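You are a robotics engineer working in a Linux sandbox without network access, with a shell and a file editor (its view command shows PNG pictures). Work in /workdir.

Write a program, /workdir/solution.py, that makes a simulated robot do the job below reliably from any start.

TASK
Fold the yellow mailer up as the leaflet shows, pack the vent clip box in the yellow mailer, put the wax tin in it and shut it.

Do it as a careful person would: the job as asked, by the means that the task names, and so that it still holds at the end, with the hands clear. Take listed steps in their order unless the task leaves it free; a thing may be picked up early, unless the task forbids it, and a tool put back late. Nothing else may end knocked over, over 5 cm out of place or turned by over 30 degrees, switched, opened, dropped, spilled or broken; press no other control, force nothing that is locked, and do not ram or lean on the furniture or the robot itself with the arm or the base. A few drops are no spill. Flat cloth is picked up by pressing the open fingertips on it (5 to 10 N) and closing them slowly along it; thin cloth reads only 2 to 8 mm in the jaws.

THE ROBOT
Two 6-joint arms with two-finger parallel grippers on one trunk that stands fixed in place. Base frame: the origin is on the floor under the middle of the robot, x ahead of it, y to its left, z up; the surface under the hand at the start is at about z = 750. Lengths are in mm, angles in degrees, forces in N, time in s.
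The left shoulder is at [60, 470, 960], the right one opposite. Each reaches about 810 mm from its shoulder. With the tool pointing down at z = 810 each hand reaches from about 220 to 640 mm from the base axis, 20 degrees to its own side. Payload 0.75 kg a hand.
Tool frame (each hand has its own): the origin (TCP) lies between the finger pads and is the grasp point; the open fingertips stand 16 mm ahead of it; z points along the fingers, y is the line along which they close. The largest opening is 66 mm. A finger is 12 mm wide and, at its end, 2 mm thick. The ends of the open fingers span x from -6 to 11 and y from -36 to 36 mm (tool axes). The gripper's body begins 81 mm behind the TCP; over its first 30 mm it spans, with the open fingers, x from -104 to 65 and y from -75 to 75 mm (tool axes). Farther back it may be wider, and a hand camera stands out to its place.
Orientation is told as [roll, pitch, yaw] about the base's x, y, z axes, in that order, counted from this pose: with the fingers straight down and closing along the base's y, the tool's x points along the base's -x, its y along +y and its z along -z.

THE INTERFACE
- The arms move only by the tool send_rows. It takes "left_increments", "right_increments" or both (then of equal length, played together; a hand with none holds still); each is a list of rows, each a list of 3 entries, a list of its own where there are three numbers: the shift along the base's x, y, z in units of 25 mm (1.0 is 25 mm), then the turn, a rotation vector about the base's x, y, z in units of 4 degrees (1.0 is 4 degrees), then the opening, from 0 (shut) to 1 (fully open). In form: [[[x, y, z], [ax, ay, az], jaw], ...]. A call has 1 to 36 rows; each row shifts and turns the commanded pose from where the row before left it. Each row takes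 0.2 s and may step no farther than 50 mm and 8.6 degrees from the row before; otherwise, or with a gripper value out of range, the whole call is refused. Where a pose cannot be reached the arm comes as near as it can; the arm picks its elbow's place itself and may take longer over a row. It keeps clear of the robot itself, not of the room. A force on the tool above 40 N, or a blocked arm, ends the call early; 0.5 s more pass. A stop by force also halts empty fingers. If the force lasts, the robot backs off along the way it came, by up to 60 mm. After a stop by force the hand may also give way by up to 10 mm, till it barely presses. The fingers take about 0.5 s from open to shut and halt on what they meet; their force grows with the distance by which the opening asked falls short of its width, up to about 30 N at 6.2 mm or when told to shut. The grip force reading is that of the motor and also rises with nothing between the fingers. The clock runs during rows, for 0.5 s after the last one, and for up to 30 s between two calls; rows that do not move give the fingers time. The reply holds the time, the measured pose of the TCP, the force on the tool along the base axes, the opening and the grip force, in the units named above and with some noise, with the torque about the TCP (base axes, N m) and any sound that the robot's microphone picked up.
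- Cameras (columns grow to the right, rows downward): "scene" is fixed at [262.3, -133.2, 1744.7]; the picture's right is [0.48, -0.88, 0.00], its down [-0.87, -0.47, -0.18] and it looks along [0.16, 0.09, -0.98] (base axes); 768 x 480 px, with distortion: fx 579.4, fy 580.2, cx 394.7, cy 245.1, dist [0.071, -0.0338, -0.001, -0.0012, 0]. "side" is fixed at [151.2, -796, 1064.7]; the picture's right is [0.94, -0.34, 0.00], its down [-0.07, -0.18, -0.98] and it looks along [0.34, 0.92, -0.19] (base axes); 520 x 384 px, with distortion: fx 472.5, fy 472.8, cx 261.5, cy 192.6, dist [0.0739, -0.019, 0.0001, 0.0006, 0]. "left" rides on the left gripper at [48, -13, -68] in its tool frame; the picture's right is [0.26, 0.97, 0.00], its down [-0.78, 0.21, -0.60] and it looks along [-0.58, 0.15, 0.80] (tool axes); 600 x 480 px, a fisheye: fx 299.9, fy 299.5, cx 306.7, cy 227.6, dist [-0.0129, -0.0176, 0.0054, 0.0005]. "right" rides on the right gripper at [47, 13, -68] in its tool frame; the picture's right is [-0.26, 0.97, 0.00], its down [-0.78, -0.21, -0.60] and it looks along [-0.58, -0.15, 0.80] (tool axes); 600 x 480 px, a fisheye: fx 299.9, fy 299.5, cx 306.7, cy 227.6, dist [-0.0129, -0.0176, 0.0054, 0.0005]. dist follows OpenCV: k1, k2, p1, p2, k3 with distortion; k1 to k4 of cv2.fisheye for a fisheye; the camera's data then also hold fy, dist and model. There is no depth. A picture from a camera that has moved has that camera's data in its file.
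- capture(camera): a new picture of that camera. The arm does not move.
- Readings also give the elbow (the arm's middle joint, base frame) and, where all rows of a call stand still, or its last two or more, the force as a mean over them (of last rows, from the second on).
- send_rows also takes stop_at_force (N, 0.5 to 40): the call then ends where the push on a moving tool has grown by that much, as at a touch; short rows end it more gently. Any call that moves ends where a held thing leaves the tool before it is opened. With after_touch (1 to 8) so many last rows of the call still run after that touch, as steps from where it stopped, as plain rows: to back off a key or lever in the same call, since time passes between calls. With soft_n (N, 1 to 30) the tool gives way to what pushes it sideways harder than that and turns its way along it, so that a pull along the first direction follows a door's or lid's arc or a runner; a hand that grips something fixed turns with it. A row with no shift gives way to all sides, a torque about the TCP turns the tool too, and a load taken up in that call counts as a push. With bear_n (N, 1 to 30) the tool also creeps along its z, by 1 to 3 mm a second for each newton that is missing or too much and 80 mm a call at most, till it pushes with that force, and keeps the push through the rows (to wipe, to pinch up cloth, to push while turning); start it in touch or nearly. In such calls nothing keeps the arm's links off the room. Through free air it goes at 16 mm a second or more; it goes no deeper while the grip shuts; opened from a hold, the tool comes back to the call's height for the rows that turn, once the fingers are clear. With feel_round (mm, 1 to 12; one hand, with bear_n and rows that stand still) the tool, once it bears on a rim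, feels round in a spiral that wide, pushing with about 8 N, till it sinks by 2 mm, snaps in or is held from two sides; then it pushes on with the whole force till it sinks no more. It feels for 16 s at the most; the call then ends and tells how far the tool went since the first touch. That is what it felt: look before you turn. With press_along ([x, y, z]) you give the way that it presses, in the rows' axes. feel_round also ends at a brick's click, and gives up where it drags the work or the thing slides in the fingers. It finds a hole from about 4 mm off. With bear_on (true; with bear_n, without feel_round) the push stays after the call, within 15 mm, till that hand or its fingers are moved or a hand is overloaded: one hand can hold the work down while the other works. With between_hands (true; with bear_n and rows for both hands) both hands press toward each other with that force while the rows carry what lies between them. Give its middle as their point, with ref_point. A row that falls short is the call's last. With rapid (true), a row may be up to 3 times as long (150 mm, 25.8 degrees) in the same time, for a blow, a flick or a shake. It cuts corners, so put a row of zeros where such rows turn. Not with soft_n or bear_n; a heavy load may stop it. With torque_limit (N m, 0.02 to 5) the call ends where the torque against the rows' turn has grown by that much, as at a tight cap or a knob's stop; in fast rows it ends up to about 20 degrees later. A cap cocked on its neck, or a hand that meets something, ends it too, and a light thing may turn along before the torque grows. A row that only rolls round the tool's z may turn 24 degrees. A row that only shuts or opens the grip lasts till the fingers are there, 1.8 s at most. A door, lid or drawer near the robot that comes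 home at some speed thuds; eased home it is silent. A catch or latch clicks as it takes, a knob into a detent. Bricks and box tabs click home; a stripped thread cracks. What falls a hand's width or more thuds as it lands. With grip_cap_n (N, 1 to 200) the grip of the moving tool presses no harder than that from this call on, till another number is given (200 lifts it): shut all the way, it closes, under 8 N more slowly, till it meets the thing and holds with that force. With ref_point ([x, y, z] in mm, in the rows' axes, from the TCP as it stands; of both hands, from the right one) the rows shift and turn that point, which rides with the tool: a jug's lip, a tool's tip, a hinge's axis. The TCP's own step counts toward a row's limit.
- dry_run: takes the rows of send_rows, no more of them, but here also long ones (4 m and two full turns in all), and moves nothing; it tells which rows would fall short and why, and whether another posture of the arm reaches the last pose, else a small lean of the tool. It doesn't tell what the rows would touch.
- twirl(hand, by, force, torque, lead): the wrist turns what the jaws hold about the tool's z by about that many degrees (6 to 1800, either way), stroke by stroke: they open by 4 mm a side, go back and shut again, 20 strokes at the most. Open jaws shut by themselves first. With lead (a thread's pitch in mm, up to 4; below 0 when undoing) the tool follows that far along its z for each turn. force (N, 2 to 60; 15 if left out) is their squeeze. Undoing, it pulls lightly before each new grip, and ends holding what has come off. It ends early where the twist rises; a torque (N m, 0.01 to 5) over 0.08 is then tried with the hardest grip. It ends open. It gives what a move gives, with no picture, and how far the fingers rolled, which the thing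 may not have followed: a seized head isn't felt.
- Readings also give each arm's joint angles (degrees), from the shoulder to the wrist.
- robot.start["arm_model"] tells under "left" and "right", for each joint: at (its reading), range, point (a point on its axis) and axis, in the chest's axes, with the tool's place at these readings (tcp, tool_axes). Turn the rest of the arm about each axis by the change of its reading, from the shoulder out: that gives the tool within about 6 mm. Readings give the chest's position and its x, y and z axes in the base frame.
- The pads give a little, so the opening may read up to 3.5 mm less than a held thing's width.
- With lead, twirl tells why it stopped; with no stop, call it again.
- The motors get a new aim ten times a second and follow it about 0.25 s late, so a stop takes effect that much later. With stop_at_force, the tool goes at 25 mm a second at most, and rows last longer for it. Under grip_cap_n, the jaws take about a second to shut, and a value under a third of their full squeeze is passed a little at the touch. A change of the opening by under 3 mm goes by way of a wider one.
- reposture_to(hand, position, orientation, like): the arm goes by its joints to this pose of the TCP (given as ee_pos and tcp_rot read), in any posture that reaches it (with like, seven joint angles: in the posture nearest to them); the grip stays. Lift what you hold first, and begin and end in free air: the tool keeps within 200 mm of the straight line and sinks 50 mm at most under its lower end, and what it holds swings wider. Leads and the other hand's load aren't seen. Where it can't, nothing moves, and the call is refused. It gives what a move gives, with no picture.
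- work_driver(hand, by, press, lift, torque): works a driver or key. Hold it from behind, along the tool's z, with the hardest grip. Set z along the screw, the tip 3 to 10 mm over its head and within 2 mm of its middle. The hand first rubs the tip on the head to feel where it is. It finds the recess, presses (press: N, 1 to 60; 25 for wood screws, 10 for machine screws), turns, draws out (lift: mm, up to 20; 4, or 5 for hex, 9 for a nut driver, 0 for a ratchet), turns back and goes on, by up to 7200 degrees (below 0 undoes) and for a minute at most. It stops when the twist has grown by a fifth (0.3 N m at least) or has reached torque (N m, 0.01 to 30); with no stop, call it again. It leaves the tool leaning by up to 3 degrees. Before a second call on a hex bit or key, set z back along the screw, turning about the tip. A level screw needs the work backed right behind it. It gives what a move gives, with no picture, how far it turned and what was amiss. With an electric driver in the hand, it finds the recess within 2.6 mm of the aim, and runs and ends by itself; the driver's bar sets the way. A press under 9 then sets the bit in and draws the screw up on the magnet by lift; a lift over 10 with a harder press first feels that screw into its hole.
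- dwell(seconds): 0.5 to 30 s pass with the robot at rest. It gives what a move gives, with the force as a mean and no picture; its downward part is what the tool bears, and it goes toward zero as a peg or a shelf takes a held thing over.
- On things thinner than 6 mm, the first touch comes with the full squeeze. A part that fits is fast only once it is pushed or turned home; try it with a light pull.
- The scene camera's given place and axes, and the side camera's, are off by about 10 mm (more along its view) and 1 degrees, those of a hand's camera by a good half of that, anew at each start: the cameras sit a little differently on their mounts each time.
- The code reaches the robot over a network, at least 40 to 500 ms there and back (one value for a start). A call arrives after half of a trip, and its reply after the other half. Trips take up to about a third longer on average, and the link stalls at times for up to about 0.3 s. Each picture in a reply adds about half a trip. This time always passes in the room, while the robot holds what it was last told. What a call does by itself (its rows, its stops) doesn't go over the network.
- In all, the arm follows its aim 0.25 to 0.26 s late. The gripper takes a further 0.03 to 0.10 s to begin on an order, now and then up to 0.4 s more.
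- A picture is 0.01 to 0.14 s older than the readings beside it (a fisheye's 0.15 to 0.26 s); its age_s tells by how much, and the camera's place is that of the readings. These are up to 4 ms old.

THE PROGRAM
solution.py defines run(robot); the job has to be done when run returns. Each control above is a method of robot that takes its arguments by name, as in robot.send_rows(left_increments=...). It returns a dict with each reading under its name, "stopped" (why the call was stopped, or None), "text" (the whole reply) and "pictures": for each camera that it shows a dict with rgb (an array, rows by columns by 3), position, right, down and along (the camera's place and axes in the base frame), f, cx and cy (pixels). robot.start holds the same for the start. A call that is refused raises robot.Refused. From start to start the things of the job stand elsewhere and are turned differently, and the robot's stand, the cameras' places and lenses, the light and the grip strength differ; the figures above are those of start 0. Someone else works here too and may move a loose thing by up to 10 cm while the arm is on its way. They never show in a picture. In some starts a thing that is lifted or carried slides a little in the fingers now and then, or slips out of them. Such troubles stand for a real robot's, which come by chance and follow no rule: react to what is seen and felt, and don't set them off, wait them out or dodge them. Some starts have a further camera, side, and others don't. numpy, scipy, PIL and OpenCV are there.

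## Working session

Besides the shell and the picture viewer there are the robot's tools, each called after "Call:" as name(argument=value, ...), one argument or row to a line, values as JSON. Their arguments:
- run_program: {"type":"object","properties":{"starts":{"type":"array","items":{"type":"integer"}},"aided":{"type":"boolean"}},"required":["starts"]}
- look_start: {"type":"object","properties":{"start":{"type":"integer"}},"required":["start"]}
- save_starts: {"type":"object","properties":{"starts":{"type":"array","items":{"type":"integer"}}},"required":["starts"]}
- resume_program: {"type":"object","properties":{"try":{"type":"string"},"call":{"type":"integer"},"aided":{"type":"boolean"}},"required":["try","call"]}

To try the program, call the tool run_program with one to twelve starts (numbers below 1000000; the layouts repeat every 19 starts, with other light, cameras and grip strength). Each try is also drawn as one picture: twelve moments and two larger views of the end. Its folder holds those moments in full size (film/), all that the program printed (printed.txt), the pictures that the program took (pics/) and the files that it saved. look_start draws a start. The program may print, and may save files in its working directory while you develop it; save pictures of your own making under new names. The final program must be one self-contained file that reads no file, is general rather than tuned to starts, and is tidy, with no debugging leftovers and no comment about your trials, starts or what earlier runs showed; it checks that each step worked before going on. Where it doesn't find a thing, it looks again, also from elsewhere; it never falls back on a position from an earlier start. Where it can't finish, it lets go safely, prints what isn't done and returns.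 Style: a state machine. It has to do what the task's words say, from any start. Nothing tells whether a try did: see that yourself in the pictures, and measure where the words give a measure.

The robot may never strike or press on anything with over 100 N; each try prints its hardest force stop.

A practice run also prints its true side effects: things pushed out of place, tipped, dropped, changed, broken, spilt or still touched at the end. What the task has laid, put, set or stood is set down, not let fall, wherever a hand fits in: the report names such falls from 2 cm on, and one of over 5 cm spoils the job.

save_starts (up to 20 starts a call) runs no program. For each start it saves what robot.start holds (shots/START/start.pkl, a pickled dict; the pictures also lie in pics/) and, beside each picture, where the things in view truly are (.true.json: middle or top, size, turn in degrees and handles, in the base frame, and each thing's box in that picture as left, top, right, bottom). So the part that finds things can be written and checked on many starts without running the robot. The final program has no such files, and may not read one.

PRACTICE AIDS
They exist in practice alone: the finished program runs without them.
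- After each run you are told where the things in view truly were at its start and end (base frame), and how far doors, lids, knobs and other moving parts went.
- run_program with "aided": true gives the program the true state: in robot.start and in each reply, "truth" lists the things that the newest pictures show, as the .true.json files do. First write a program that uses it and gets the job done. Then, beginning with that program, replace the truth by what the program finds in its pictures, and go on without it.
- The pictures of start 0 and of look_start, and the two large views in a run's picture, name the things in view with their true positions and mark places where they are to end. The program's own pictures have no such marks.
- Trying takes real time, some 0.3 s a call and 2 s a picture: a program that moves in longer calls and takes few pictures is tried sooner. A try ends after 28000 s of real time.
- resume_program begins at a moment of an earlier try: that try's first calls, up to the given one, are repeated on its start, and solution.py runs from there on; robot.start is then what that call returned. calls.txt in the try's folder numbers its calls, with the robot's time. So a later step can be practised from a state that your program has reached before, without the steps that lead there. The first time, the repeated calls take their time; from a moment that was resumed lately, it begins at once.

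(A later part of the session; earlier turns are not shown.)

```bash
cd /workdir && cat prog/45_track.py prog/47_things.py
```

```text
# ---------------------------------------------------------------- following the mailer as it is folded

class Skin:
    """The card's surface as facets: both faces of each panel and its edges, in short pieces."""

    def __init__(self):
        points, owners, facets = [], [], []
        for owner, (name, (_, _, _, outline)) in enumerate(PANELS.items()):
            ring = np.concatenate([np.linspace(a, b, math.ceil(np.linalg.norm(b - a) / 14), endpoint=False)
                                   for a, b in zip(outline, np.roll(outline, -1, 0))])
            low = len(points) + np.arange(len(ring))
            high = low + len(ring)
            points += [np.r_[p, z] for z in (0, CARD) for p in ring]
            owners += [owner] * 2 * len(ring)
            facets += [(low, -Z, False), (high, Z, False)]
            sense = np.sign(cv2.contourArea(ring.astype(np.float32), oriented=True))
            for i, j in enumerate(np.roll(np.arange(len(ring)), -1)):
                normal = sense * np.cross(unit(np.r_[ring[j] - ring[i], 0]), Z)
                cut = all(outside(other, (ring[i] + ring[j]) / 2 + normal[:2]) > 0 for other in PANELS)
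                facets.append(([low[i], low[j], high[j], high[i]], normal, cut and abs(normal[0]) > 0.5))
        self.points, self.owners = np.array(points), np.array(owners)
        self.corners = [np.array(facet[0]) for facet in facets]
        self.normals, self.fluted = np.array([f[1] for f in facets]), np.array([f[2] for f in facets])
        self.centres = np.array([self.points[corners].mean(0) for corners in self.corners])
        self.facet_owners = self.owners[[corners[0] for corners in self.corners]]
        sides = np.array([corners for corners in self.corners if len(corners) == 4])
        self.edges = np.r_[sides[:, :2], sides[:, 2:]]

    def shape(self, frame, angles):
        """The panels' poses and the skin's points in the base frame."""
        poses = frame @ np.array(list(panel_poses(angles).values()))
        own = poses[self.owners]
        return poses, np.einsum('nij,nj->ni', own[:, :3, :3], self.points) + own[:, :3, 3]

    def seen_from(self, eye, poses):
        """The facets that face the eye, and among them the dark fluted edges that nothing hides."""
        eyes = np.array([apply(inverse(t), eye) for t in poses])
        facing_eye = ((eyes[self.facet_owners] - self.centres) * self.normals).sum(1) > 0
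        dark = np.flatnonzero(facing_eye & self.fluted)
        own = poses[self.facet_owners[dark]]
        spots = np.einsum('nij,nj->ni', own[:, :3, :3], self.centres[dark] + self.normals[dark]) + own[:, :3, 3]
        clear = np.ones(len(dark), bool)
        for name, t, e in zip(PANELS, poses, eyes):
            p = apply(inverse(t), spots)
            share = (CARD / 2 - p[:, 2]) / (e[2] - p[:, 2] + 1e-9)
            clear &= (share < 0) | (share > 1) | (outside(name, p + (e - p) * share[:, None]) > 0)
        return np.flatnonzero(facing_eye), dark[clear]


SKIN = Skin()


class View:
    """A picture as a map of yellowness, with the places left out where something may hide the mailer."""

    def __init__(self, picture, camera):
        self.lens, self.camera = Lens(picture), camera
        self.sway = 2.0 if self.lens.fisheye else 0.1       # by how many pixels the whole picture may be off
        rgb = smoothed(picture, 0.5)
        pure, value, chroma = purity(rgb), rgb.max(2), np.maximum(rgb[..., 1] - rgb[..., 2], 1)
        self.yellow = np.clip((pure - 0.22) / 0.25, 0, 1)
        if not self.lens.fisheye:
            self.yellow *= np.clip(chroma / cv2.morphologyEx(chroma, cv2.MORPH_CLOSE, disc(2)) * 1.1, 0, 1)
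        bright = np.percentile(value[pure > 0.4], 80) if (pure > 0.4).any() else 255
        foreign = ((value < 0.42 * bright) & (pure < 0.42)) | ((value < 0.7 * bright) & (pure < 0.09))
        foreign |= (rgb[..., 0] > 1.9 * rgb[..., 1]) & (pure < 0.3)
        width = 3 if self.lens.fisheye else 1
        foreign = cv2.morphologyEx(foreign.astype(np.uint8), cv2.MORPH_OPEN, disc(width))
        self.known = 1 - cv2.dilate(foreign, disc(width + 1)).astype(np.float32)

    def pixels(self, points, shift=0.0):
        return self.lens.project(apply(inverse(self.camera), points)) + shift

    def draw(self, poses, points, shift=0.0, zoom=2):
        """The yellowness that this view would show."""
        fixed = np.round(((self.pixels(points, shift) + 0.5) * zoom - 0.5) * 16).astype(np.int32)
        canvas = np.zeros(np.multiply(self.yellow.shape, zoom), np.uint8)
        for facets, shade in zip(SKIN.seen_from(self.camera[:3, 3], poses), (255, 100)):
            for facet in facets:
                cv2.fillPoly(canvas, [fixed[SKIN.corners[facet]]], shade, shift=4)
        return cv2.resize(canvas, self.yellow.shape[::-1], interpolation=cv2.INTER_AREA).astype(np.float32) / 255

    def misfit(self, poses, points, shift=0.0):
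        """How much (square mm) is drawn but not seen, less how much is both drawn and seen."""
        area = (np.linalg.norm(poses[0, :3, 3] - self.camera[:3, 3]) / self.lens.f[0]) ** 2
        return (self.draw(poses, points, shift, 1) * self.known * (1 - 2 * self.yellow)).sum() * area

    def match(self, poses, points, shift, reach):
        """For the edges that show in the drawing: where they are in the picture, within reach mm."""
        a, b = (self.pixels(points, shift)[SKIN.edges[:, k]] for k in (0, 1))
        length = np.linalg.norm(b - a, axis=1)
        middle, normal = (a + b) / 2, (b - a)[:, ::-1] * (1, -1) / np.maximum(length, 1e-6)[:, None]
        drawn = across(self.draw(poses, points, shift), middle, normal, 6)
        edges = np.flatnonzero((np.abs(drawn[:, 4] - drawn[:, 8]) > 0.55) & (length > 2)
                               & (across(self.known, middle, normal, 1).min(1) > 0.5 if reach < 4 else True))
        if not len(edges):
            return edges, middle[edges], normal[edges], 0
        drawn, middle, normal = drawn[edges], middle[edges], normal[edges]
        drawn -= drawn.mean(1, keepdims=True)
        steps = max(4, round(2 * reach * self.lens.f[0] / np.linalg.norm(points.mean(0) - self.camera[:3, 3])))
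        seen, known = (np.lib.stride_tricks.sliding_window_view(across(image, middle, normal, steps + 6), 13, 1)
                       for image in (self.yellow, self.known))
        score = np.einsum('nst,nt->ns', seen, drawn) / (drawn ** 2).sum(1, keepdims=True)
        rows = np.arange(len(edges))
        k = (np.minimum(score, 1.2) * (known.min(2) > 0.5) - 0.4 * np.linspace(-1, 1, 2 * steps + 1) ** 2).argmax(1)
        k = np.clip(k, 1, 2 * steps - 1)
        for _ in range(2):
            k = np.clip(k + np.argmax([score[rows, k + d] for d in (-1, 0, 1)], 0) - 1, 1, 2 * steps - 1)
        low, top, high = (score[rows, k + d] for d in (-1, 0, 1))
        good = (top > 0.25) & (top >= low) & (top >= high) & (known[rows, k].min(1) > 0.5)
        offset = (k - steps + 0.5 * (low - high) / np.minimum(low - 2 * top + high, -1e-4)) / 2
        return edges[good], (middle + normal * offset[:, None])[good], normal[good], (known[:, steps].min(1) > 0.5).sum()


def across(image, middles, normals, steps):
    """The image along each normal, so many half pixels to either side."""
    at = (middles[:, None] + normals[:, None] * (np.arange(-steps, steps + 1) / 2)[:, None]).astype(np.float32)
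    return cv2.remap(image, at[..., 0], at[..., 1], cv2.INTER_LINEAR)


class Fit:
    """The mailer's place and crease angles, fitted to views; spreads tell how far each crease may be off."""

    def __init__(self, views, frame, angles, spreads):
        self.views, self.fixed, self.names = views, dict(angles), list(spreads)
        self.first = np.r_[flat_place(frame), [angles[name] for name in spreads], np.zeros(2 * len(views))]
        self.spread = np.r_[30, 30, 10, list(spreads.values()), np.repeat([view.sway for view in views], 2)]
        self.x = self.first.copy()
        self.share = self.count = self.merit = 0

    def state(self, x):
        return flat_pose(*x[:3]), {**self.fixed, **dict(zip(self.names, x[3:]))}

    def shifts(self, x):
        return x[3 + len(self.names):].reshape(-1, 2)

    def refine(self, reach):
        """Find the edges within reach mm and fit to them."""
        shape = SKIN.shape(*self.state(self.x))
        found = [view.match(*shape, shift, reach) for view, shift in zip(self.views, self.shifts(self.x))]

        def errors(x):
            points = SKIN.shape(*self.state(x))[1]
            return np.concatenate([((view.pixels(points[SKIN.edges[edges]], shift).mean(1) - pixels) * normals).sum(1)
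                                   for view, shift, (edges, pixels, normals, _)
                                   in zip(self.views, self.shifts(x), found)])

        error = errors(self.x)
        slopes = np.array([errors(self.x + step) - error for step in np.eye(len(self.x)) * 0.1]) * 10
        change, scale = np.zeros(len(self.x)), max(0.7, reach / 5)
        for k in range(10):
            weighted = slopes / (1 + ((error + change @ slopes) / (scale * max(1, 4 - k))) ** 2) / max(1.5, scale) ** 2
            normal = weighted @ slopes.T + np.diag(self.spread ** -2.0)
            change = np.linalg.solve(normal, -weighted @ error - (self.x - self.first) / self.spread ** 2)
        self.x = self.x + change
        self.doubt = np.sqrt(np.diag(np.linalg.inv(normal)))
        self.count = (np.abs(error + change @ slopes) < 1.5).sum()
        self.share = self.count / max(1, sum(part[3] for part in found))

    def misfit(self, x):
        shape = SKIN.shape(*self.state(x))
        return sum(view.misfit(*shape, shift) for view, shift in zip(self.views, self.shifts(x)))

    def scan(self, name):
        """Try the whole range of one crease."""
        k = 3 + self.names.index(name)
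        angles = np.r_[self.x[k], 2:95 if name == 'lid' else 150:8]
        self.x = min((np.r_[self.x[:k], angle, self.x[k + 1:]] for angle in angles),
                     key=lambda x: self.misfit(x) + 3 * abs(x[k] - self.first[k]))

    def search(self, view):
        """Look for the mailer all over a view from above."""
        cell, box = 4.0, (100, 700, -450, 450)
        seen = top_view(view.lens, view.camera, view.known * (2 * view.yellow - 1), box, TABLE + 30, cell)
        here, best = self.x.copy(), -np.inf
        window = (here[0] - 140, here[0] + 260, here[1] - 240, here[1] + 240)
        seen = cv2.copyMakeBorder(seen, 20, 20, 20, 20, cv2.BORDER_CONSTANT)
        for yaw in range(-44, 45, 4):
            x = np.r_[here[:2], yaw, here[3:]]
            drawn = top_view(view.lens, view.camera, view.draw(*SKIN.shape(*self.state(x)), zoom=1), window, TABLE + 30, cell)
            _, score, _, at = cv2.minMaxLoc(cv2.matchTemplate(seen, drawn, cv2.TM_CCORR))
            if score > best:
                best, self.x = score, np.r_[box[0] + (at[1] - 20) * cell + 140, box[2] + (at[0] - 20) * cell + 240, x[2:]]
        self.first[:3] = self.x[:3]

    def settle(self):
        self.refine(24)
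        self.refine(14)
        for name, spread in zip(self.names, self.spread[3:]):
            if spread > 20:
                self.scan(name)
        for reach in (14, 8, 5, 3):
            self.refine(reach)
        self.merit = self.count * (1.5 - 0.5 / max(self.share, 0.1)) - self.misfit(self.x) / 60
        return self


# ---------------------------------------------------------------- the table and the two things to pack

THICKNESS = 17.0


def closed(mask, radius):
    return cv2.morphologyEx(np.float32(mask), cv2.MORPH_CLOSE, disc(radius))


class Thing:
    """A thing to pack: its outline, its width in the grip, its berth across the mailer and its least match."""

    def __init__(self, name, outline, width, berth, least):
        self.name, self.outline = name, np.array(outline, float)
        self.width, self.berth, self.least = width, berth, least
        self.round = len(outline) > 4

    def showing(self, rgb):
        """Where a top view has the thing's colours: the tin's red, or the box's black round its yellow print."""
        r, g, b = rgb.transpose(2, 0, 1)
        if self.round:
            return closed((r > 1.9 * g + 5) & (g < 1.5 * b + 10), 8)
        pure, value = purity(rgb), rgb.max(2) / np.percentile(rgb.max(2), 85)
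        black = (value < 0.45) & (pure < 0.36) & (r < 1.9 * g + 5)
        table = np.percentile(np.clip(pure[value > 0.6], 0, 0.2), 60)
        plain = black | (pure < 0.5 * table) & (closed(black, 20) > 0)
        whole = np.maximum(plain, closed(plain, 7) * cv2.dilate(np.float32(pure > 0.3), disc(3)))
        return closed(whole, 2) * (0.5 + 0.5 * cv2.dilate(whole * (pure > 0.4), disc(22)))

    def find(self, picture, camera, box, foot, hidden=None, least=None):
        """The thing's place (x, y, yaw) within box with its foot at this height, or None."""
        lens, cell, height = Lens(picture), 1.5, foot + THICKNESS - 5
        known = np.ones(picture['rgb'].shape[:2], np.float32) if hidden is None else 1 - hidden
        known = top_view(lens, camera, known, box, height, cell)
        rgb = top_view(lens, camera, smoothed(picture, 0.5), box, height, cell)
        rgb[known < 0.99] = np.percentile(rgb[known >= 0.99], 80, axis=0)
        seen = self.showing(rgb) * known + 0.35 * (1 - known)
        place, score = match_outline(seen, box, cell, self.outline, [0] if self.round else range(-90, 90, 2), 7)
        self.score = score
        return place if score > (least or self.least) else None


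BOX = Thing('vent clip box', mirrored([(-35, 23), (35, 23)]), 46, 31, 0.67)
TIN = Thing('wax tin', [27 * turn(Z, angle)[:2, 0] for angle in range(0, 360, 10)], 54, -27, 0.78)


def around(point, reach):
    return (point[0] - reach, point[0] + reach, point[1] - reach, point[1] + reach)


def finger_mask(picture, mount, gap):
    """Where a hand's own fingers, and the dark rim of its lens, are in its picture."""
    lens = Lens(picture)
    rows, columns = np.indices(picture['rgb'].shape[:2])
    mask = (np.hypot(columns - lens.c[0], rows - lens.c[1]) > 300).astype(np.float32)
    for side in (1, -1):
        for back in range(0, 72, 6):
            corners = np.r_[finger_section(gap, side, back), finger_section(gap, side, back + 6)]
            cv2.fillConvexPoly(mask, cv2.convexHull(lens.project(apply(inverse(mount), corners)).astype(np.int32)), 1.0)
    return cv2.dilate(mask, disc(4))


class Table:
    """The table as the scene camera shows it: its front edge and the room that is free on it."""
    CELL = 2.0

    def __init__(self, picture, camera, frame):
        rgb = top_view(Lens(picture), camera, smoothed(picture, 0.5), WORKSPACE, TABLE, self.CELL)
        pure, value = purity(rgb), rgb.max(2)
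        blank = self.covered([apply(frame, np.c_[BLANK, np.zeros(len(BLANK))])[:, :2]])
        beside = (cv2.dilate(blank, disc(12)) > cv2.dilate(blank, disc(4)))
        level = np.median(value[beside])
        self.bare = (np.abs(pure - np.median(pure[beside])) < 0.07) & (value > 0.55 * level)
        self.bare |= cv2.dilate(blank, disc(4)) > 0
        edges = []
        for column in range(120, 360):
            v = value[10:80, column]
            drop = (v[4:] - v[:-4]) / (v[4:] + 1)
            steps = np.flatnonzero((drop[1:-1] > 0.1) & (drop[1:-1] >= drop[:-2]) & (drop[1:-1] > drop[2:])) + 1
            if len(steps) and self.bare[steps[-1] + 14:80, column].all() and not blank[steps[-1] + 6:steps[-1] + 18, column].any():
                a, b, c = drop[steps[-1] - 1:steps[-1] + 2]
                edges.append(WORKSPACE[0] + (steps[-1] + 12 + 0.5 * (a - c) / (a - 2 * b + c)) * self.CELL)
        self.edge = np.median(edges) if len(edges) > 20 else None

    def cells(self, points):
        return np.round((np.asarray(points)[..., :2] - (WORKSPACE[0], WORKSPACE[2])) / self.CELL).astype(np.int32)

    def covered(self, outlines):
        mask = np.zeros(self.cells((WORKSPACE[1], WORKSPACE[3])), np.uint8)
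        for outline in outlines:
            cv2.fillPoly(mask, [self.cells(outline)[:, ::-1].copy()], 1)
        return mask

    def distance(self, taken):
        """For each cell, the distance in mm to the nearest that is taken."""
        return cv2.distanceTransform((taken == 0).astype(np.uint8), cv2.DIST_L2, 5) * self.CELL
```

```bash
cd /workdir && cat prog/50_motion.py prog/60_poses.py
```

```text
# ---------------------------------------------------------------- moving the arms

FULL_GAP = 66.0
NO_PUSH = (0, 0, 0)
MIRROR = np.diag([1.0, -1.0, 1.0, 1.0])
SAG = np.array([0, 0.148, 0.125, 0.5, 0.45, 0.3])          # degrees per N m of weight
PLAY = np.array([0.15, 0.19, 0.15, 0.14, 0.17, 0.08])      # degrees a joint trails by friction
PLAY_BY_LOAD = np.array([0, 0.078, 0.07, 0.1, 0.2, 0])
STIFFNESS = np.array([1.5, 4.6, 4.0, 0.5, 1.5, 0.5])       # N m per degree


class Trouble(Exception):
    """A step could not be done."""


class Refusal(Trouble):
    """The robot would not make a move."""


class Arm:
    """One arm: its true pose from the readings, and commands that make up for sag and friction."""

    def __init__(self, hand, reply):
        self.hand = hand
        self.side = SIDE[hand]
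        self.bias = np.zeros(6)
        self.mount = NOMINAL_MOUNT[hand]
        self.gap = FULL_GAP
        self.read(reply)
        self.reset()

    def read(self, reply):
        near = np.delete(np.array(reply[self.hand + '_joint angles'], float), 2)
        self.q = solve_joints(self.hand, reading_pose(reply, self.hand), near)
        self.width = reply[self.hand + '_width']
        self.grip = reply[self.hand + '_grasp_force']
        self.force = np.array(reply[self.hand + '_ft_force'], float)

    def reset(self):
        self.goal = self.q.copy()
        self.trail = np.zeros(6)
        self.push = np.zeros(3)
        self.sent = self.command(self.q, self.trail, self.push)

    @property
    def tool(self):
        return tool_pose(self.hand, self.q + self.bias)

    @property
    def aim(self):
        return tool_pose(self.hand, self.goal + self.bias)

    @property
    def lag(self):
        return np.linalg.norm(self.tool[:3, 3] - self.aim[:3, 3])

    @property
    def camera(self):
        return self.tool @ self.mount

    def command(self, q, trail, push):
        weight = weight_torques(self.hand, q)
        torque = jacobian(self.hand, q)[:3].T @ push * (0.18 / math.pi)
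        return q + SAG * weight + trail * (PLAY + PLAY_BY_LOAD * np.abs(weight)) + torque / STIFFNESS

    def rows(self, steps, free):
        """Rows for steps of (true pose, gap in mm, push in N)."""
        rows = []
        last = self.q if free else self.goal
        before = tool_pose(self.hand, self.sent)
        for target, self.gap, self.push in steps:
            self.goal = solve_joints(self.hand, target, self.goal + self.bias) - self.bias
            self.trail = np.clip(self.trail + (self.goal - last) / 0.12, -1, 1)
            last = self.goal
            self.sent = self.command(self.goal, self.trail, self.push)
            after = tool_pose(self.hand, self.sent)
            excess = max(np.divide(apart(before, after), (45, 8)))
            if excess > 1:
                after = between(before, after, 1 / excess)
                self.sent = solve_joints(self.hand, after, self.sent)
            rows.append([((after[:3, 3] - before[:3, 3]) / 25).tolist(),
                         (to_rotvec(after[:3, :3] @ before[:3, :3].T) / 4).tolist(),
                         float(np.clip(self.gap / FULL_GAP, 0, 1))])
            before = after
        return rows

    def learn(self):
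        """After a move through free air, what is left of the error is put down to the command."""
        self.sent = self.sent + 0.7 * (self.q - self.goal)


class Path:
    """Steps for one arm, one for each row, built up from where the arm was last sent.

    With a frame, poses and pushes are given in it, written for the right hand and mirrored for the left.
    """

    def __init__(self, arm, frame=None):
        self.arm = arm
        self.flip = MIRROR if frame is not None and arm.side > 0 else np.eye(4)
        self.frame = np.eye(4) if frame is None else frame @ self.flip
        self.end, self.gap, self.push = arm.aim, arm.gap, arm.push
        self.steps = []

    @property
    def here(self):
        return inverse(self.frame) @ self.end @ self.flip

    @property
    def reached(self):
        return inverse(self.frame) @ self.arm.tool @ self.flip

    def to(self, target=None, gap=None, push=None, speed=25.0, rows=1):
        target = self.end if target is None else self.frame @ target @ self.flip
        gap = self.gap if gap is None else gap
        push = self.push if push is None else self.frame[:3, :3] @ np.asarray(push, float)
        length, angle = apart(self.end, target)
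        count = max(rows, math.ceil(length / speed), math.ceil(angle / min(5.5, 1.0 + speed / 2)))
        for k in range(1, count + 1):
            t = k / count
            self.steps.append((between(self.end, target, t), self.gap + (gap - self.gap) * t,
                               self.push + (push - self.push) * t))
        self.end, self.gap, self.push = target, gap, push
        return self

    def swing(self, target, gap=None):
        """Go to a pose joint by joint, so that the wrist turns the way that its range allows."""
        hand = self.arm.hand
        first, last = usual_joints(hand, self.end), usual_joints(hand, self.frame @ target @ self.flip)
        poses = [tool_pose(hand, q) for q in np.linspace(first, last, int(np.abs(last - first).max() / 5) + 2)[1:]]
        return self.through([inverse(self.frame) @ p @ self.flip for p in poses], gap=gap, push=NO_PUSH, speed=30)

    def by(self, shift, **options):
        return self.to(pose(None, shift) @ self.here, **options)

    def through(self, targets, **options):
        for target in targets:
            self.to(target, **options)
        return self

    def wait(self, rows):
        self.steps += [(self.end, self.gap, self.push)] * rows
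        return self


class Body:
    """The robot's two arms and its cameras."""

    def __init__(self, robot):
        self.robot = robot
        self.arms = {hand: Arm(hand, robot.start) for hand in HANDS}
        self.heard = ''

    def read(self, reply):
        self.heard += reply['text']
        for arm in self.arms.values():
            arm.read(reply)

    def send(self, *paths, free=False):
        """Play the paths together. Free paths touch nothing, so their errors can be learnt from."""
        count = max(len(path.steps) for path in paths)
        arms = [path.wait(count - len(path.steps)).arm for path in paths]
        first = 0
        while first < count:
            before = [dict(vars(arm)) for arm in arms]
            rows = {path.arm.hand + '_increments': path.arm.rows(path.steps[first:first + 36], free and first == 0)
                    for path in paths}
            try:
                reply = self.robot.send_rows(**rows)
            except self.robot.Refused as refusal:
                for arm, state in zip(arms, before):
                    vars(arm).update(state)
                raise Refusal('a move was refused (%s)' % refusal)
            self.read(reply)
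            short = max(map(float, re.findall(r'short by ([\d.]+) mm', reply['text'])), default=0.0)
            if reply['stopped'] or short > 6 or max(arm.lag for arm in arms) > (25 if free else 60):
                for arm in arms:
                    arm.reset()
                if 'left the tool' not in (reply['stopped'] or ''):
                    raise Trouble('a move was stopped' if reply['stopped'] else 'a hand did not get there')
                first += max(1, int(re.search(r'row (\d+)', reply['stopped']).group(1)))
            else:
                first += 36
        for arm in arms if free else ():
            arm.learn()

    def reaches(self, path):
        """Whether the arm could follow the start of a path without meeting the robot or its own limits."""
        rows = copy.copy(path.arm).rows(path.steps[:36], False)
        return 'fall short' not in self.robot.dry_run(**{path.arm.hand + '_increments': rows})['text']

    def move(self, *paths, within=None):
        """Move through free air, and if asked settle to within so many mm."""
        self.send(*(path.wait(1) for path in paths), free=True)
        for _ in range(3 if within else 0):
            late = [path.arm for path in paths if path.arm.lag > within]
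            if late:
                self.send(*(Path(arm).wait(2) for arm in late), free=True)

    def dwell(self, seconds):
        self.read(self.robot.dwell(seconds=seconds))

    def picture(self, camera):
        return self.robot.capture(camera=camera)['pictures'][camera]


# ---------------------------------------------------------------- tool poses in the mailer's frame

def sin(degrees):
    return math.sin(math.radians(degrees))


def cos(degrees):
    return math.cos(math.radians(degrees))


def leaning(tilt, toward=0.0):
    """The way from the fingertips to the wrist: tilt off upright, toward 0 = to the right, 90 = away from the robot."""
    return np.array([sin(tilt) * sin(toward), -sin(tilt) * cos(toward), cos(tilt)])


def tip_at(point, shaft, camera_side, y=0.0):
    """The right hand's pose with the point y of the line between its fingertips at this place."""
    return pose(facing(-np.asarray(shaft, float), camera_side), point) @ pose(None, (-FINGER_X, -y, -TIP))


def pressing(u, v, z, tilt, toward):
    """Both fingertips level at height z, the hand leaning outward."""
    shaft = leaning(tilt, toward)
    return tip_at((u, v, z + 5 * sin(tilt)), shaft, shaft * (1, 1, 0))


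def slanted(back, out):
    """The way from the fingertips to the wrist, leaning by these angles toward the robot and outward."""
    return unit((-math.tan(math.radians(back)), -math.tan(math.radians(out)), 1))


def on_front(angle, r, v, off=2.0):
    """A point r up the front wall and off outside its middle plane."""
    return np.array([-HALF_DEPTH - r * cos(angle) - off * sin(angle), v, CARD / 2 + r * sin(angle) - off * cos(angle)])


def lifted(local, height):
    return pose(None, (0, 0, height)) @ local


def on_back(angle, r, v, off=2.0):
    return on_front(angle, r, v, off) * (-1, 1, 1)


def poking(point, tilt, toward, roll=0.0, y=0.0):
    """The fingertips at this point, the hand leaning outward with its camera underneath, then rolled."""
    shaft = leaning(tilt, toward)
    return tip_at(point, shaft, turn(shaft, roll) @ leaning(90, toward), y)


def hooking(point, back, out):
    """The near finger's tip at this point, the open hand closing along the mailer's depth."""
    return tip_at(point, slanted(back, out), -Y, FULL_GAP / 2)


def backed(local, distance):
    """A tool pose drawn back along its fingers."""
    return local @ pose(None, (0, 0, -distance))


def behind(panel, angles, u, v, off=2.0):
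    """The point that lies off mm behind a panel's middle plane, at (u, v) of the flat blank."""
    return apply(panel_poses(angles)[panel], (u, v, CARD / 2 - off))


def inward(panel, angles):
    """The way in which a panel is pushed to fold it."""
    return panel_poses(angles)[panel][:3, 2]


def crease_force(angle, rest, length, r):
    """The force (N) that holds a crease of this length at this angle, r mm from it."""
    return min(angle - rest, 0.5 * angle) * length * 0.022 / r


def pinching(angle):
    """The front wall, standing at this angle, between the fingers."""
    return tip_at(on_front(angle, 30, -35, 0), turn(Y, angle - 90) @ leaning(18, 0), -Y)


def on_ears(front, back, ear):
    """Pose and gap with which the fingers lie across the top edges of both ears."""
    angles = {'front': front, 'back': back, 'right front ear': ear, 'right back ear': ear}
    near, far = (behind('right %s ear' % wall, angles, way * (HALF_DEPTH + 46.2), -EAR_HINGE - 34, 0)
                 for wall, way in (('front', -1), ('back', 1)))
    middle, line = (near + far) / 2, far - near
    level = poking(middle, 66, 0) @ pose(None, (-8, 0, 15))
    return about(middle, Y, -math.degrees(math.atan2(line[2], line[0]))) @ level, line[0] - 15


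# Stages of rolling a side: the outer wall's angle, that of the two creases above it, how far along the inner
# wall the finger lies, the hand's lean outward and toward the robot, and the gap.
ROLL = ((20, 4, 42, 48, -5, 0), (35, 8, 42, 48, -3, 0), (52, 14, 42, 46, 0, 10), (70, 24, 42, 42, 4, 35),
        (84, 36, 42, 36, 9, 54), (88, 47, 42, 28, 14, 54), (90, 60, 43, 18, 21, 48), (90, 72, 46, 10, 27, 40))


def rolling(outer, inner, s, out, back, gap):
    """One finger behind the inner wall; the other comes to lie behind the outer wall."""
    point = behind('right inner', side_angles('right', outer, inner, inner), -10 + inner / 8, -INNER_HINGE - s, 2.5)
    return tip_at(point, slanted(back, out), -X, gap / 2 + 0.7)


def side_angles(hand, outer, top, inner):
    return {hand + ' outer': outer, hand + ' top': top, hand + ' inner': inner}


def cupping(outer):
    """The fingers round a side that is curled but leans outward."""
    lean = 90 - outer
    middle = apply(about((0, -HALF_WIDTH, CARD / 2), X, lean), (-4, -74, 48))
    return tip_at(middle, slanted(17 - lean / 2, 23 + lean * 2 / 3), -X)


def astride(z, v=-89, out=0):
    """A side wall between the fingers."""
    return tip_at((12 - z / 2, v, z), slanted(29, out), -X)


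def on_lid(back=88):
    """The upright lid between the fingers, which reach down past the tuck."""
    return tip_at(behind('lid', {'back': back}, LID_HINGE + 72, -22, 0), turn(Y, 90 - back) @ leaning(25, 0), -Y)


def at_wing(angle, toward, gap, back=88, e=32):
    """The near fingertip behind a lid wing; the far finger passes behind the lid."""
    angles = {'back': back, 'right wing': angle}
    point = behind('right wing', angles, LID_HINGE + 50, -WING_HINGE - e, 2.2)
    return poking(point, 66, toward, 0, gap / 2 + 0.7)


def with_tuck(lid, tuck):
    """The tuck between the fingers, which came down on it when it stood upright."""
    upright = tip_at(behind('tuck', {'back': 88}, TUCK_HINGE + 14, -22, 0), turn(Y, 2) @ leaning(22, 0), -Y)
    return panel_poses({'back': 88, 'lid': lid, 'tuck': tuck})['tuck'] @ inverse(panel_poses({'back': 88})['tuck']) @ upright


def on_tuck(lid, tuck):
    """A point on the tuck's outside."""
    return behind('tuck', {'back': 90, 'lid': lid, 'tuck': tuck}, TUCK_HINGE + 32, -26)


def on_top(lid, s=30):
    """A point on the lid's outside, s mm from the tuck's crease."""
    return behind('lid', {'back': 90, 'lid': lid}, TUCK_HINGE - s, -26)


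def lid_hand(point, lean, y):
    """The hand above the lid, closing along the mailer's depth and leaning toward the robot."""
    return tip_at(point, turn(Y, -lean) @ leaning(21 - lean / 3, 0), -Y, y)


def on_corner(lid, tuck, play=0.0):
    """Pose and gap with the near fingertip on the tuck and the far one on the lid, or so far behind it."""
    near, normal = on_tuck(lid, tuck), inward('lid', {'back': 90, 'lid': lid})
    line = on_top(lid) - near
    lean = max(-10, math.degrees(math.atan2(line[2], line[0])))
    gap = min(FULL_GAP, line @ normal / (normal @ (cos(lean), 0, sin(lean))) + play - 1.5)
    return lid_hand(near, lean, gap / 2 + 0.7), gap


def packing(place, height):
    """The fingertips at this height over a place (x, y, yaw), the hand leaning back from the way that yaw points."""
    along = turn(Z, place[2]) @ X
    return tip_at((place[0], place[1], height), Z * cos(17) - along * sin(17), along)


def moved(shift, local):
    return pose(None, shift) @ local


def hand_balls(arm, gap):
    """Balls (x, y, z, radius in the tool's frame) that together fill the hand."""
    balls = [(0, 0, -125, 36), (0, 0, -175, 36), (-81, 0, -106, 33), (54, -13 * arm.side, -79, 19)]
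    for side in (1, -1):
        balls += [(FINGER_X, side * (gap / 2 + 1 + back / 4), TIP - back, 4 + back / 4) for back in (0, 10, 22, 40, 62)]
        balls += [(x, side * y, -92, 16) for x in (-10, 10) for y in (20, 42, 62)]
    return np.array(balls, float)


REST = poking((-10, -215, 150), 48, -15)
LID_VIEW = poking((-25, -215, 150), 48, 0)
ON_FLAP = pressing(0, -162, 2, 36, 0)
UNDER_FLAP = tip_at((-14, -203, 9), slanted(-5, 45), -X)
BELOW_FLAP = rolling(9, 2, 42, 48, -5, 0)
ON_SIDE = pressing(0, -92.5, 61, 45, 0)
GATE = packing((-35, -225, 0), 100)
```

```bash
cd /workdir && cat prog/70_bench.py prog/74_carry.py
```

```text
# ---------------------------------------------------------------- knowing where things are

class Bench:
    """The robot at its table: what it knows of the mailer and the things, and its ways of looking."""

    def __init__(self, robot):
        self.body = Body(robot)
        self.left, self.right = self.arms = tuple(self.body.arms[hand] for hand in HANDS)
        self.frame = self.home = self.scene = self.table = None
        self.angles = dict.fromkeys(CREASES, 0.0)
        self.slack = {}         # creases that may have sprung since the last look, and by about how much
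        self.guesses = []       # ways in which the last step may have left them
        self.locked = ()        # walls that the sides hold upright
        self.holding = {}       # for each hand that holds the mailer: how it holds it
        self.carried = None     # the thing in a hand, that hand's arm, and the pose in which it took the thing

    def path(self, arm):
        return Path(arm, self.frame)

    def other(self, arm):
        return self.left if arm is self.right else self.right

    def park(self, x=290, y=340):
        self.body.move(*(Path(arm).swing(pose(DOWN, (x, y * arm.side, 1050)), gap=FULL_GAP) for arm in self.arms))

    def rest(self, *arms, place=REST):
        """Take hands to where they wait beside the mailer and look at it."""
        self.body.move(*(Path(arm, self.home).swing(place, gap=FULL_GAP) for arm in arms))

    def find_blank(self):
        """The flat blank's rough place, and the scene picture with its camera's pose in the blank's frame."""
        for x, y in ((290, 340), (250, 480), (330, 430)):
            self.park(x, y)
            picture = self.body.picture('scene')
            place, score = search_blank(picture, camera_pose(picture))
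            camera, edges = fit_blank(picture, inverse(flat_pose(*place)) @ camera_pose(picture))
            if score > 0.8 and edges:
                return place, picture, camera
        raise Trouble('the flat mailer is not seen')

    def calibrate(self):
        """Measure the arms' and cameras' errors against the flat blank."""
        place, scene_picture, scene = self.find_blank()
        above = flat_pose(place[0], np.clip(place[1], -70, 70), place[2] / 2)
        views, mounts = [], {}
        for arm in self.arms:
            shots = []
            for at, along, camera_side in (((20, -70, 150), (0, 0.2, -1), (-1, 0, 0)),
                                           ((30, -60, 90), (0.3, 0.7, -1), (-1, 0, 0)),
                                           ((-10, -40, 80), (0.1, 0.5, -1), (-0.3, -1, 0)),
                                           ((-20, -90, 80), (0.1, -0.1, -1), (-0.5, -1, 0)),
                                           ((0, -70, 90), (0.6, 0.3, -1), (-1, -0.3, 0))):
                self.body.move(Path(arm, above).to(pose(facing(along, camera_side), at)).wait(1))
                shots.append((self.body.picture(arm.hand), arm.width, arm.q))
            self.body.move(Path(arm).to(pose(DOWN, (290, 340 * arm.side, 1000))))
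            mounts[arm.hand], share = fit_fingers([shot[:2] for shot in shots], NOMINAL_MOUNT[arm.hand])
            for picture, _, q in shots:
                seen, edges = fit_blank(picture, inverse(flat_pose(*place)) @ tool_pose(arm.hand, q) @ mounts[arm.hand])
                if edges:
                    views.append((arm.hand, q, seen))
            if share < 0.6 or sum(view[0] == arm.hand for view in views) < 3:
                raise Trouble('the %s camera could not be measured' % arm.hand)
        frame, parts, errors = solve_calibration(views, mounts, place)
        self.note('calib', np.abs(errors).max(0), len(views), parts['left'][0], parts['right'][0])
        again = fit_blank(self.body.picture('scene'), scene)[0]
        if np.abs(errors).max() > 5 or np.linalg.norm(apply(again @ inverse(scene), np.zeros(3))) > 1.5:
            raise Trouble('the views of the flat mailer do not agree')
        for arm in self.arms:
            arm.bias, arm.mount = parts[arm.hand]
        self.frame, self.scene = frame, frame @ scene
        self.table = Table(scene_picture, self.scene, frame)
        if self.table.edge is None:
            raise Trouble("the table's edge is not seen")
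        self.home = flat_pose(self.table.edge + 95, np.clip(frame[1, 3], -10, 30), 0)

    def expect(self, angles, slack=25, *others):
        """Note where creases should stand now, or may else; a wide slack has the next look try their whole range."""
        self.angles.update(angles)
        self.slack.update(dict.fromkeys(angles, slack))
        self.guesses += [angles, *others] if others else []

    def best_fit(self, views):
        fits = [Fit(views, self.frame, self.angles, self.slack).settle()]
        if fits[0].share < 0.65:
            fits.append(Fit(views, self.frame, self.angles, self.slack))
            fits[1].search(views[0])
            fits[1].settle()
        best = max(fits, key=lambda fit: fit.merit)
        for guess in self.guesses:
            slack = {**self.slack, **dict.fromkeys(guess, 7)}
            fits.append(Fit(views, best.state(best.x)[0], {**self.angles, **guess}, slack).settle())
        return max(fits, key=lambda fit: fit.merit)

    def look(self):
        """Measure the mailer's place and its slack creases with the scene camera and both hand cameras."""
        for shift in ((0, -40, 20), (15, -20, 80), None):
            views = [View(self.body.picture('scene'), self.scene)]
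            views += [View(self.body.picture(arm.hand), arm.camera) for arm in self.arms]
            fit = self.best_fit(views)
            self.seen(fit)
            if fit.share > 0.5 and fit.count > 80 and fit.doubt[:2].max() < 2:
                self.frame, self.angles = fit.state(fit.x)
                self.slack, self.guesses = {name: min(slack, 6) for name, slack in self.slack.items()}, []
                return
            idle = [arm for arm in self.arms if arm.hand not in self.holding]
            if shift is None or not idle:
                raise Trouble('the mailer is not seen as expected')
            self.rest(*idle, place=moved(shift, LID_VIEW))

    def spot(self, thing, arm, near, foot=TABLE, reach=120, least=0.65):
        """A thing's place as a hand's camera sees it near a point, or None."""
        picture = self.body.picture(arm.hand)
        fingers = finger_mask(picture, arm.mount, arm.width)
        place = thing.find(picture, arm.camera, around(near, reach), foot, fingers, least)
        self.spotted(thing, place, arm.hand)
        return place

    def find(self, thing):
        """A thing's place on the table: from above, else with the hands elsewhere, else with their cameras."""
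        area = (self.table.edge + 15, 620, -420, 420)
        for x, y in ((None, None), (290, 340), (250, 480)):
            if x:
                self.park(x, y)
            place = thing.find(self.body.picture('scene'), self.scene, area, TABLE)
            self.spotted(thing, place, 'scene')
            if place is not None:
                return place
        for arm in self.arms:
            for x, y in ((330, 260), (450, 260), (300, 120)):
                self.body.move(Path(arm).to(pose(DOWN, (x, y * arm.side, 1030))))
                place = self.spot(thing, arm, (x + 70, y * arm.side), reach=150, least=thing.least)
                if place is not None:
                    self.park()
                    return place
            self.park()
        raise Trouble('the %s is not seen' % thing.name)

    def note(self, *words): pass
    def seen(self, fit): pass
    def spotted(self, thing, place, camera): pass
    def see(self, *a, **k): pass


# ---------------------------------------------------------------- carrying the two things

GRIP_HEIGHT = 7.0       # of the fingertips over the foot of a thing
JOINT_LOW, JOINT_HIGH = np.array([-170, -95, 8, -170, 14, -170]), np.array([170, 68, 160, 170, 120, 170])


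class Packer(Folder):
    """Picking things up and setting them down."""

    def in_mailer(self, place):
        """A place on the table in the mailer's frame."""
        return flat_place(inverse(self.frame) @ flat_pose(*place))

    def is_inside(self, place):
        return (np.abs(self.in_mailer(place)[:2]) < (HALF_DEPTH, HALF_WIDTH)).all()

    def foot(self, place):
        return TABLE + CARD * self.is_inside(place)

    def grip_for(self, arm, thing, place, gap):
        """The place (x, y, yaw) of the hand for taking a thing: clear of the card and easy for the wrist."""
        def cost(yaw):
            tool = packing((place[0], place[1], yaw), self.foot(place) + GRIP_HEIGHT)
            q, balls = usual_joints(arm.hand, tool), hand_balls(arm, gap)
            points = apply(inverse(self.frame) @ tool, balls[:, :3])
            room = min((card_distance(points + (0, 0, up), self.angles) - balls[:, 3])[points[:, 2] + up > 15].min()
                       for up in (0, 15, 30, 50))
            strain = np.maximum(np.maximum(JOINT_LOW - q, q - JOINT_HIGH), 0).sum()
            strain += np.linalg.norm(tool_pose(arm.hand, q)[:3, 3] - tool[:3, 3])
            return abs((yaw + 10 * arm.side + 180) % 360 - 180) + 25 * max(0, 12 - room) + 30 * strain

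        yaws = range(-170, 180, 10) if thing.round else (place[2], place[2] + 180)
        return np.r_[place[:2], min(yaws, key=cost)]

    def take(self, thing, arm, place):
        """Pick a thing up, after a last look from just above it."""
        body, gap = self.body, min(FULL_GAP, thing.width + 16)
        for k in range(4):
            grip = self.grip_for(arm, thing, place, gap)
            hold = packing(grip, self.foot(place) + GRIP_HEIGHT)
            hover = lifted(hold, 75 if self.is_inside(place) else 50)
            way = Path(arm) if k else self.path(arm).swing(GATE, gap=FULL_GAP)
            body.move(self.base(way).swing(lifted(hold, 100)).to(hover), within=1.5)
            seen = self.spot(thing, arm, place, self.foot(place))
            if seen is None:
                body.move(Path(arm).to(lifted(hold, 100)))
                self.withdraw(arm)
                raise Trouble('the %s is no longer where it was' % thing.name)
            near, place = np.linalg.norm(seen[:2] - place[:2]) < 12 and abs(sin(seen[2] - place[2])) < 0.2, seen
            if near:
                break
        else:
            raise Trouble('the %s does not stay in its place' % thing.name)
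        grip = np.r_[place[:2], grip[2] + (0 if thing.round else (place[2] - grip[2] + 90) % 180 - 90)]
        hold = packing(grip, self.foot(place) + GRIP_HEIGHT)
        body.move(Path(arm).to(lifted(hold, 22), gap=gap, speed=12), within=1.5)
        body.move(Path(arm).to(hold, speed=6))
        self.carried = (thing, arm, hold)
        body.send(Path(arm).to(gap=thing.width - 2, rows=2).to(gap=0).wait(2))
        self.see('held', a=arm)
        self.check_load()

    @staticmethod
    def base(path):
        """The same path, to be continued in the base frame."""
        path.frame = path.flip = np.eye(4)
        return path

    def check_load(self):
        thing, arm, _ = self.carried
        if not thing.width - 6 < arm.width < thing.width + 3:
            raise Trouble('the %s is not in the fingers' % thing.name)

    def carry(self, path, within=None):
        self.body.move(path, within=within)
        self.check_load()

    def set_down(self, put):
        thing, arm, _ = self.carried
        self.carry(Path(arm).to(lifted(put, 9), speed=10), within=1.5)
        self.body.send(Path(arm).to(put, push=(0, 0, -2), speed=3).wait(1))
        self.see('put', a=arm)
        self.body.send(Path(arm).to(gap=thing.width + 6, push=NO_PUSH).wait(3))
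        self.carried = None
        self.body.move(Path(arm).to(lifted(put, 25), speed=8).to(lifted(put, 75), speed=14).to(gap=FULL_GAP))

    def put_back(self):
        """Break off carrying: a thing that is still in the fingers goes back to where it was taken."""
        thing, arm, hold = self.carried
        self.holding.pop(arm.hand, None)
        up = Path(arm).by((0, 0, max(0, hold[2, 3] + 80 - arm.aim[2, 3])), speed=10)
        if arm.width > thing.width - 6:
            self.body.move(up.swing(lifted(hold, 80)))
            self.set_down(hold)
        else:
            self.carried = None
            self.body.move(up.to(gap=FULL_GAP))
        self.withdraw(arm)

    def withdraw(self, arm):
        self.body.move(self.path(arm).swing(GATE).swing(REST, gap=FULL_GAP))

    def move_aside(self, thing, place, spot):
        arm = self.left if place[1] > 0 else self.right
        self.take(thing, arm, place)
        put = packing(np.r_[spot, -10 * arm.side], TABLE + GRIP_HEIGHT)
        self.carry(Path(arm).by((0, 0, 20), speed=8))
        way = Path(arm).swing(lifted(put, 20))
        way.steps = [(lifted(t, put[2, 3] + 20 - t[2, 3]), gap, push) for t, gap, push in way.steps]
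        self.carry(way)
        self.set_down(put)
        self.withdraw(arm)

    def put_in(self, thing, place):
        """Carry a thing to its berth in the mailer, and give the place where it is then seen."""
        arm = self.left if (thing.berth if self.is_inside(place) else place[1]) > 0 else self.right
        self.take(thing, arm, place)
        self.carry(Path(arm).by((0, 0, TABLE + 85 - arm.aim[2, 3] + TIP), speed=12))
        over = packing((3, thing.berth, 0), 88)
        if not self.is_inside(place):
            self.carry(self.path(arm).swing(GATE))
        self.carry(Path(arm).to(self.frame @ moved((-15, 0, 0), over)).wait(1))
        self.holding[arm.hand] = 'thing'
        self.look()
        del self.holding[arm.hand]
        tips = apply(arm.tool, (FINGER_X, 0, TIP))
        held = self.spot(thing, arm, tips, tips[2] - GRIP_HEIGHT, 70, 0.55)
        ahead = 0 if held is None else np.clip((held[:2] - tips[:2]) @ self.frame[:2, 0], -12, 12)
        self.note('ahead', ahead)
        put = self.frame @ packing((3 - ahead, thing.berth, 0), CARD + GRIP_HEIGHT + 1)
        self.carry(Path(arm).to(lifted(put, 75), speed=12), within=1.5)
        self.set_down(put)
        place = self.spot(thing, arm, put[:2, 3], TABLE + CARD, 80)
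        self.body.move(Path(arm).by((-20, 0, 10)))
        self.body.move(self.path(arm).to(GATE).swing(REST))
        return place
```

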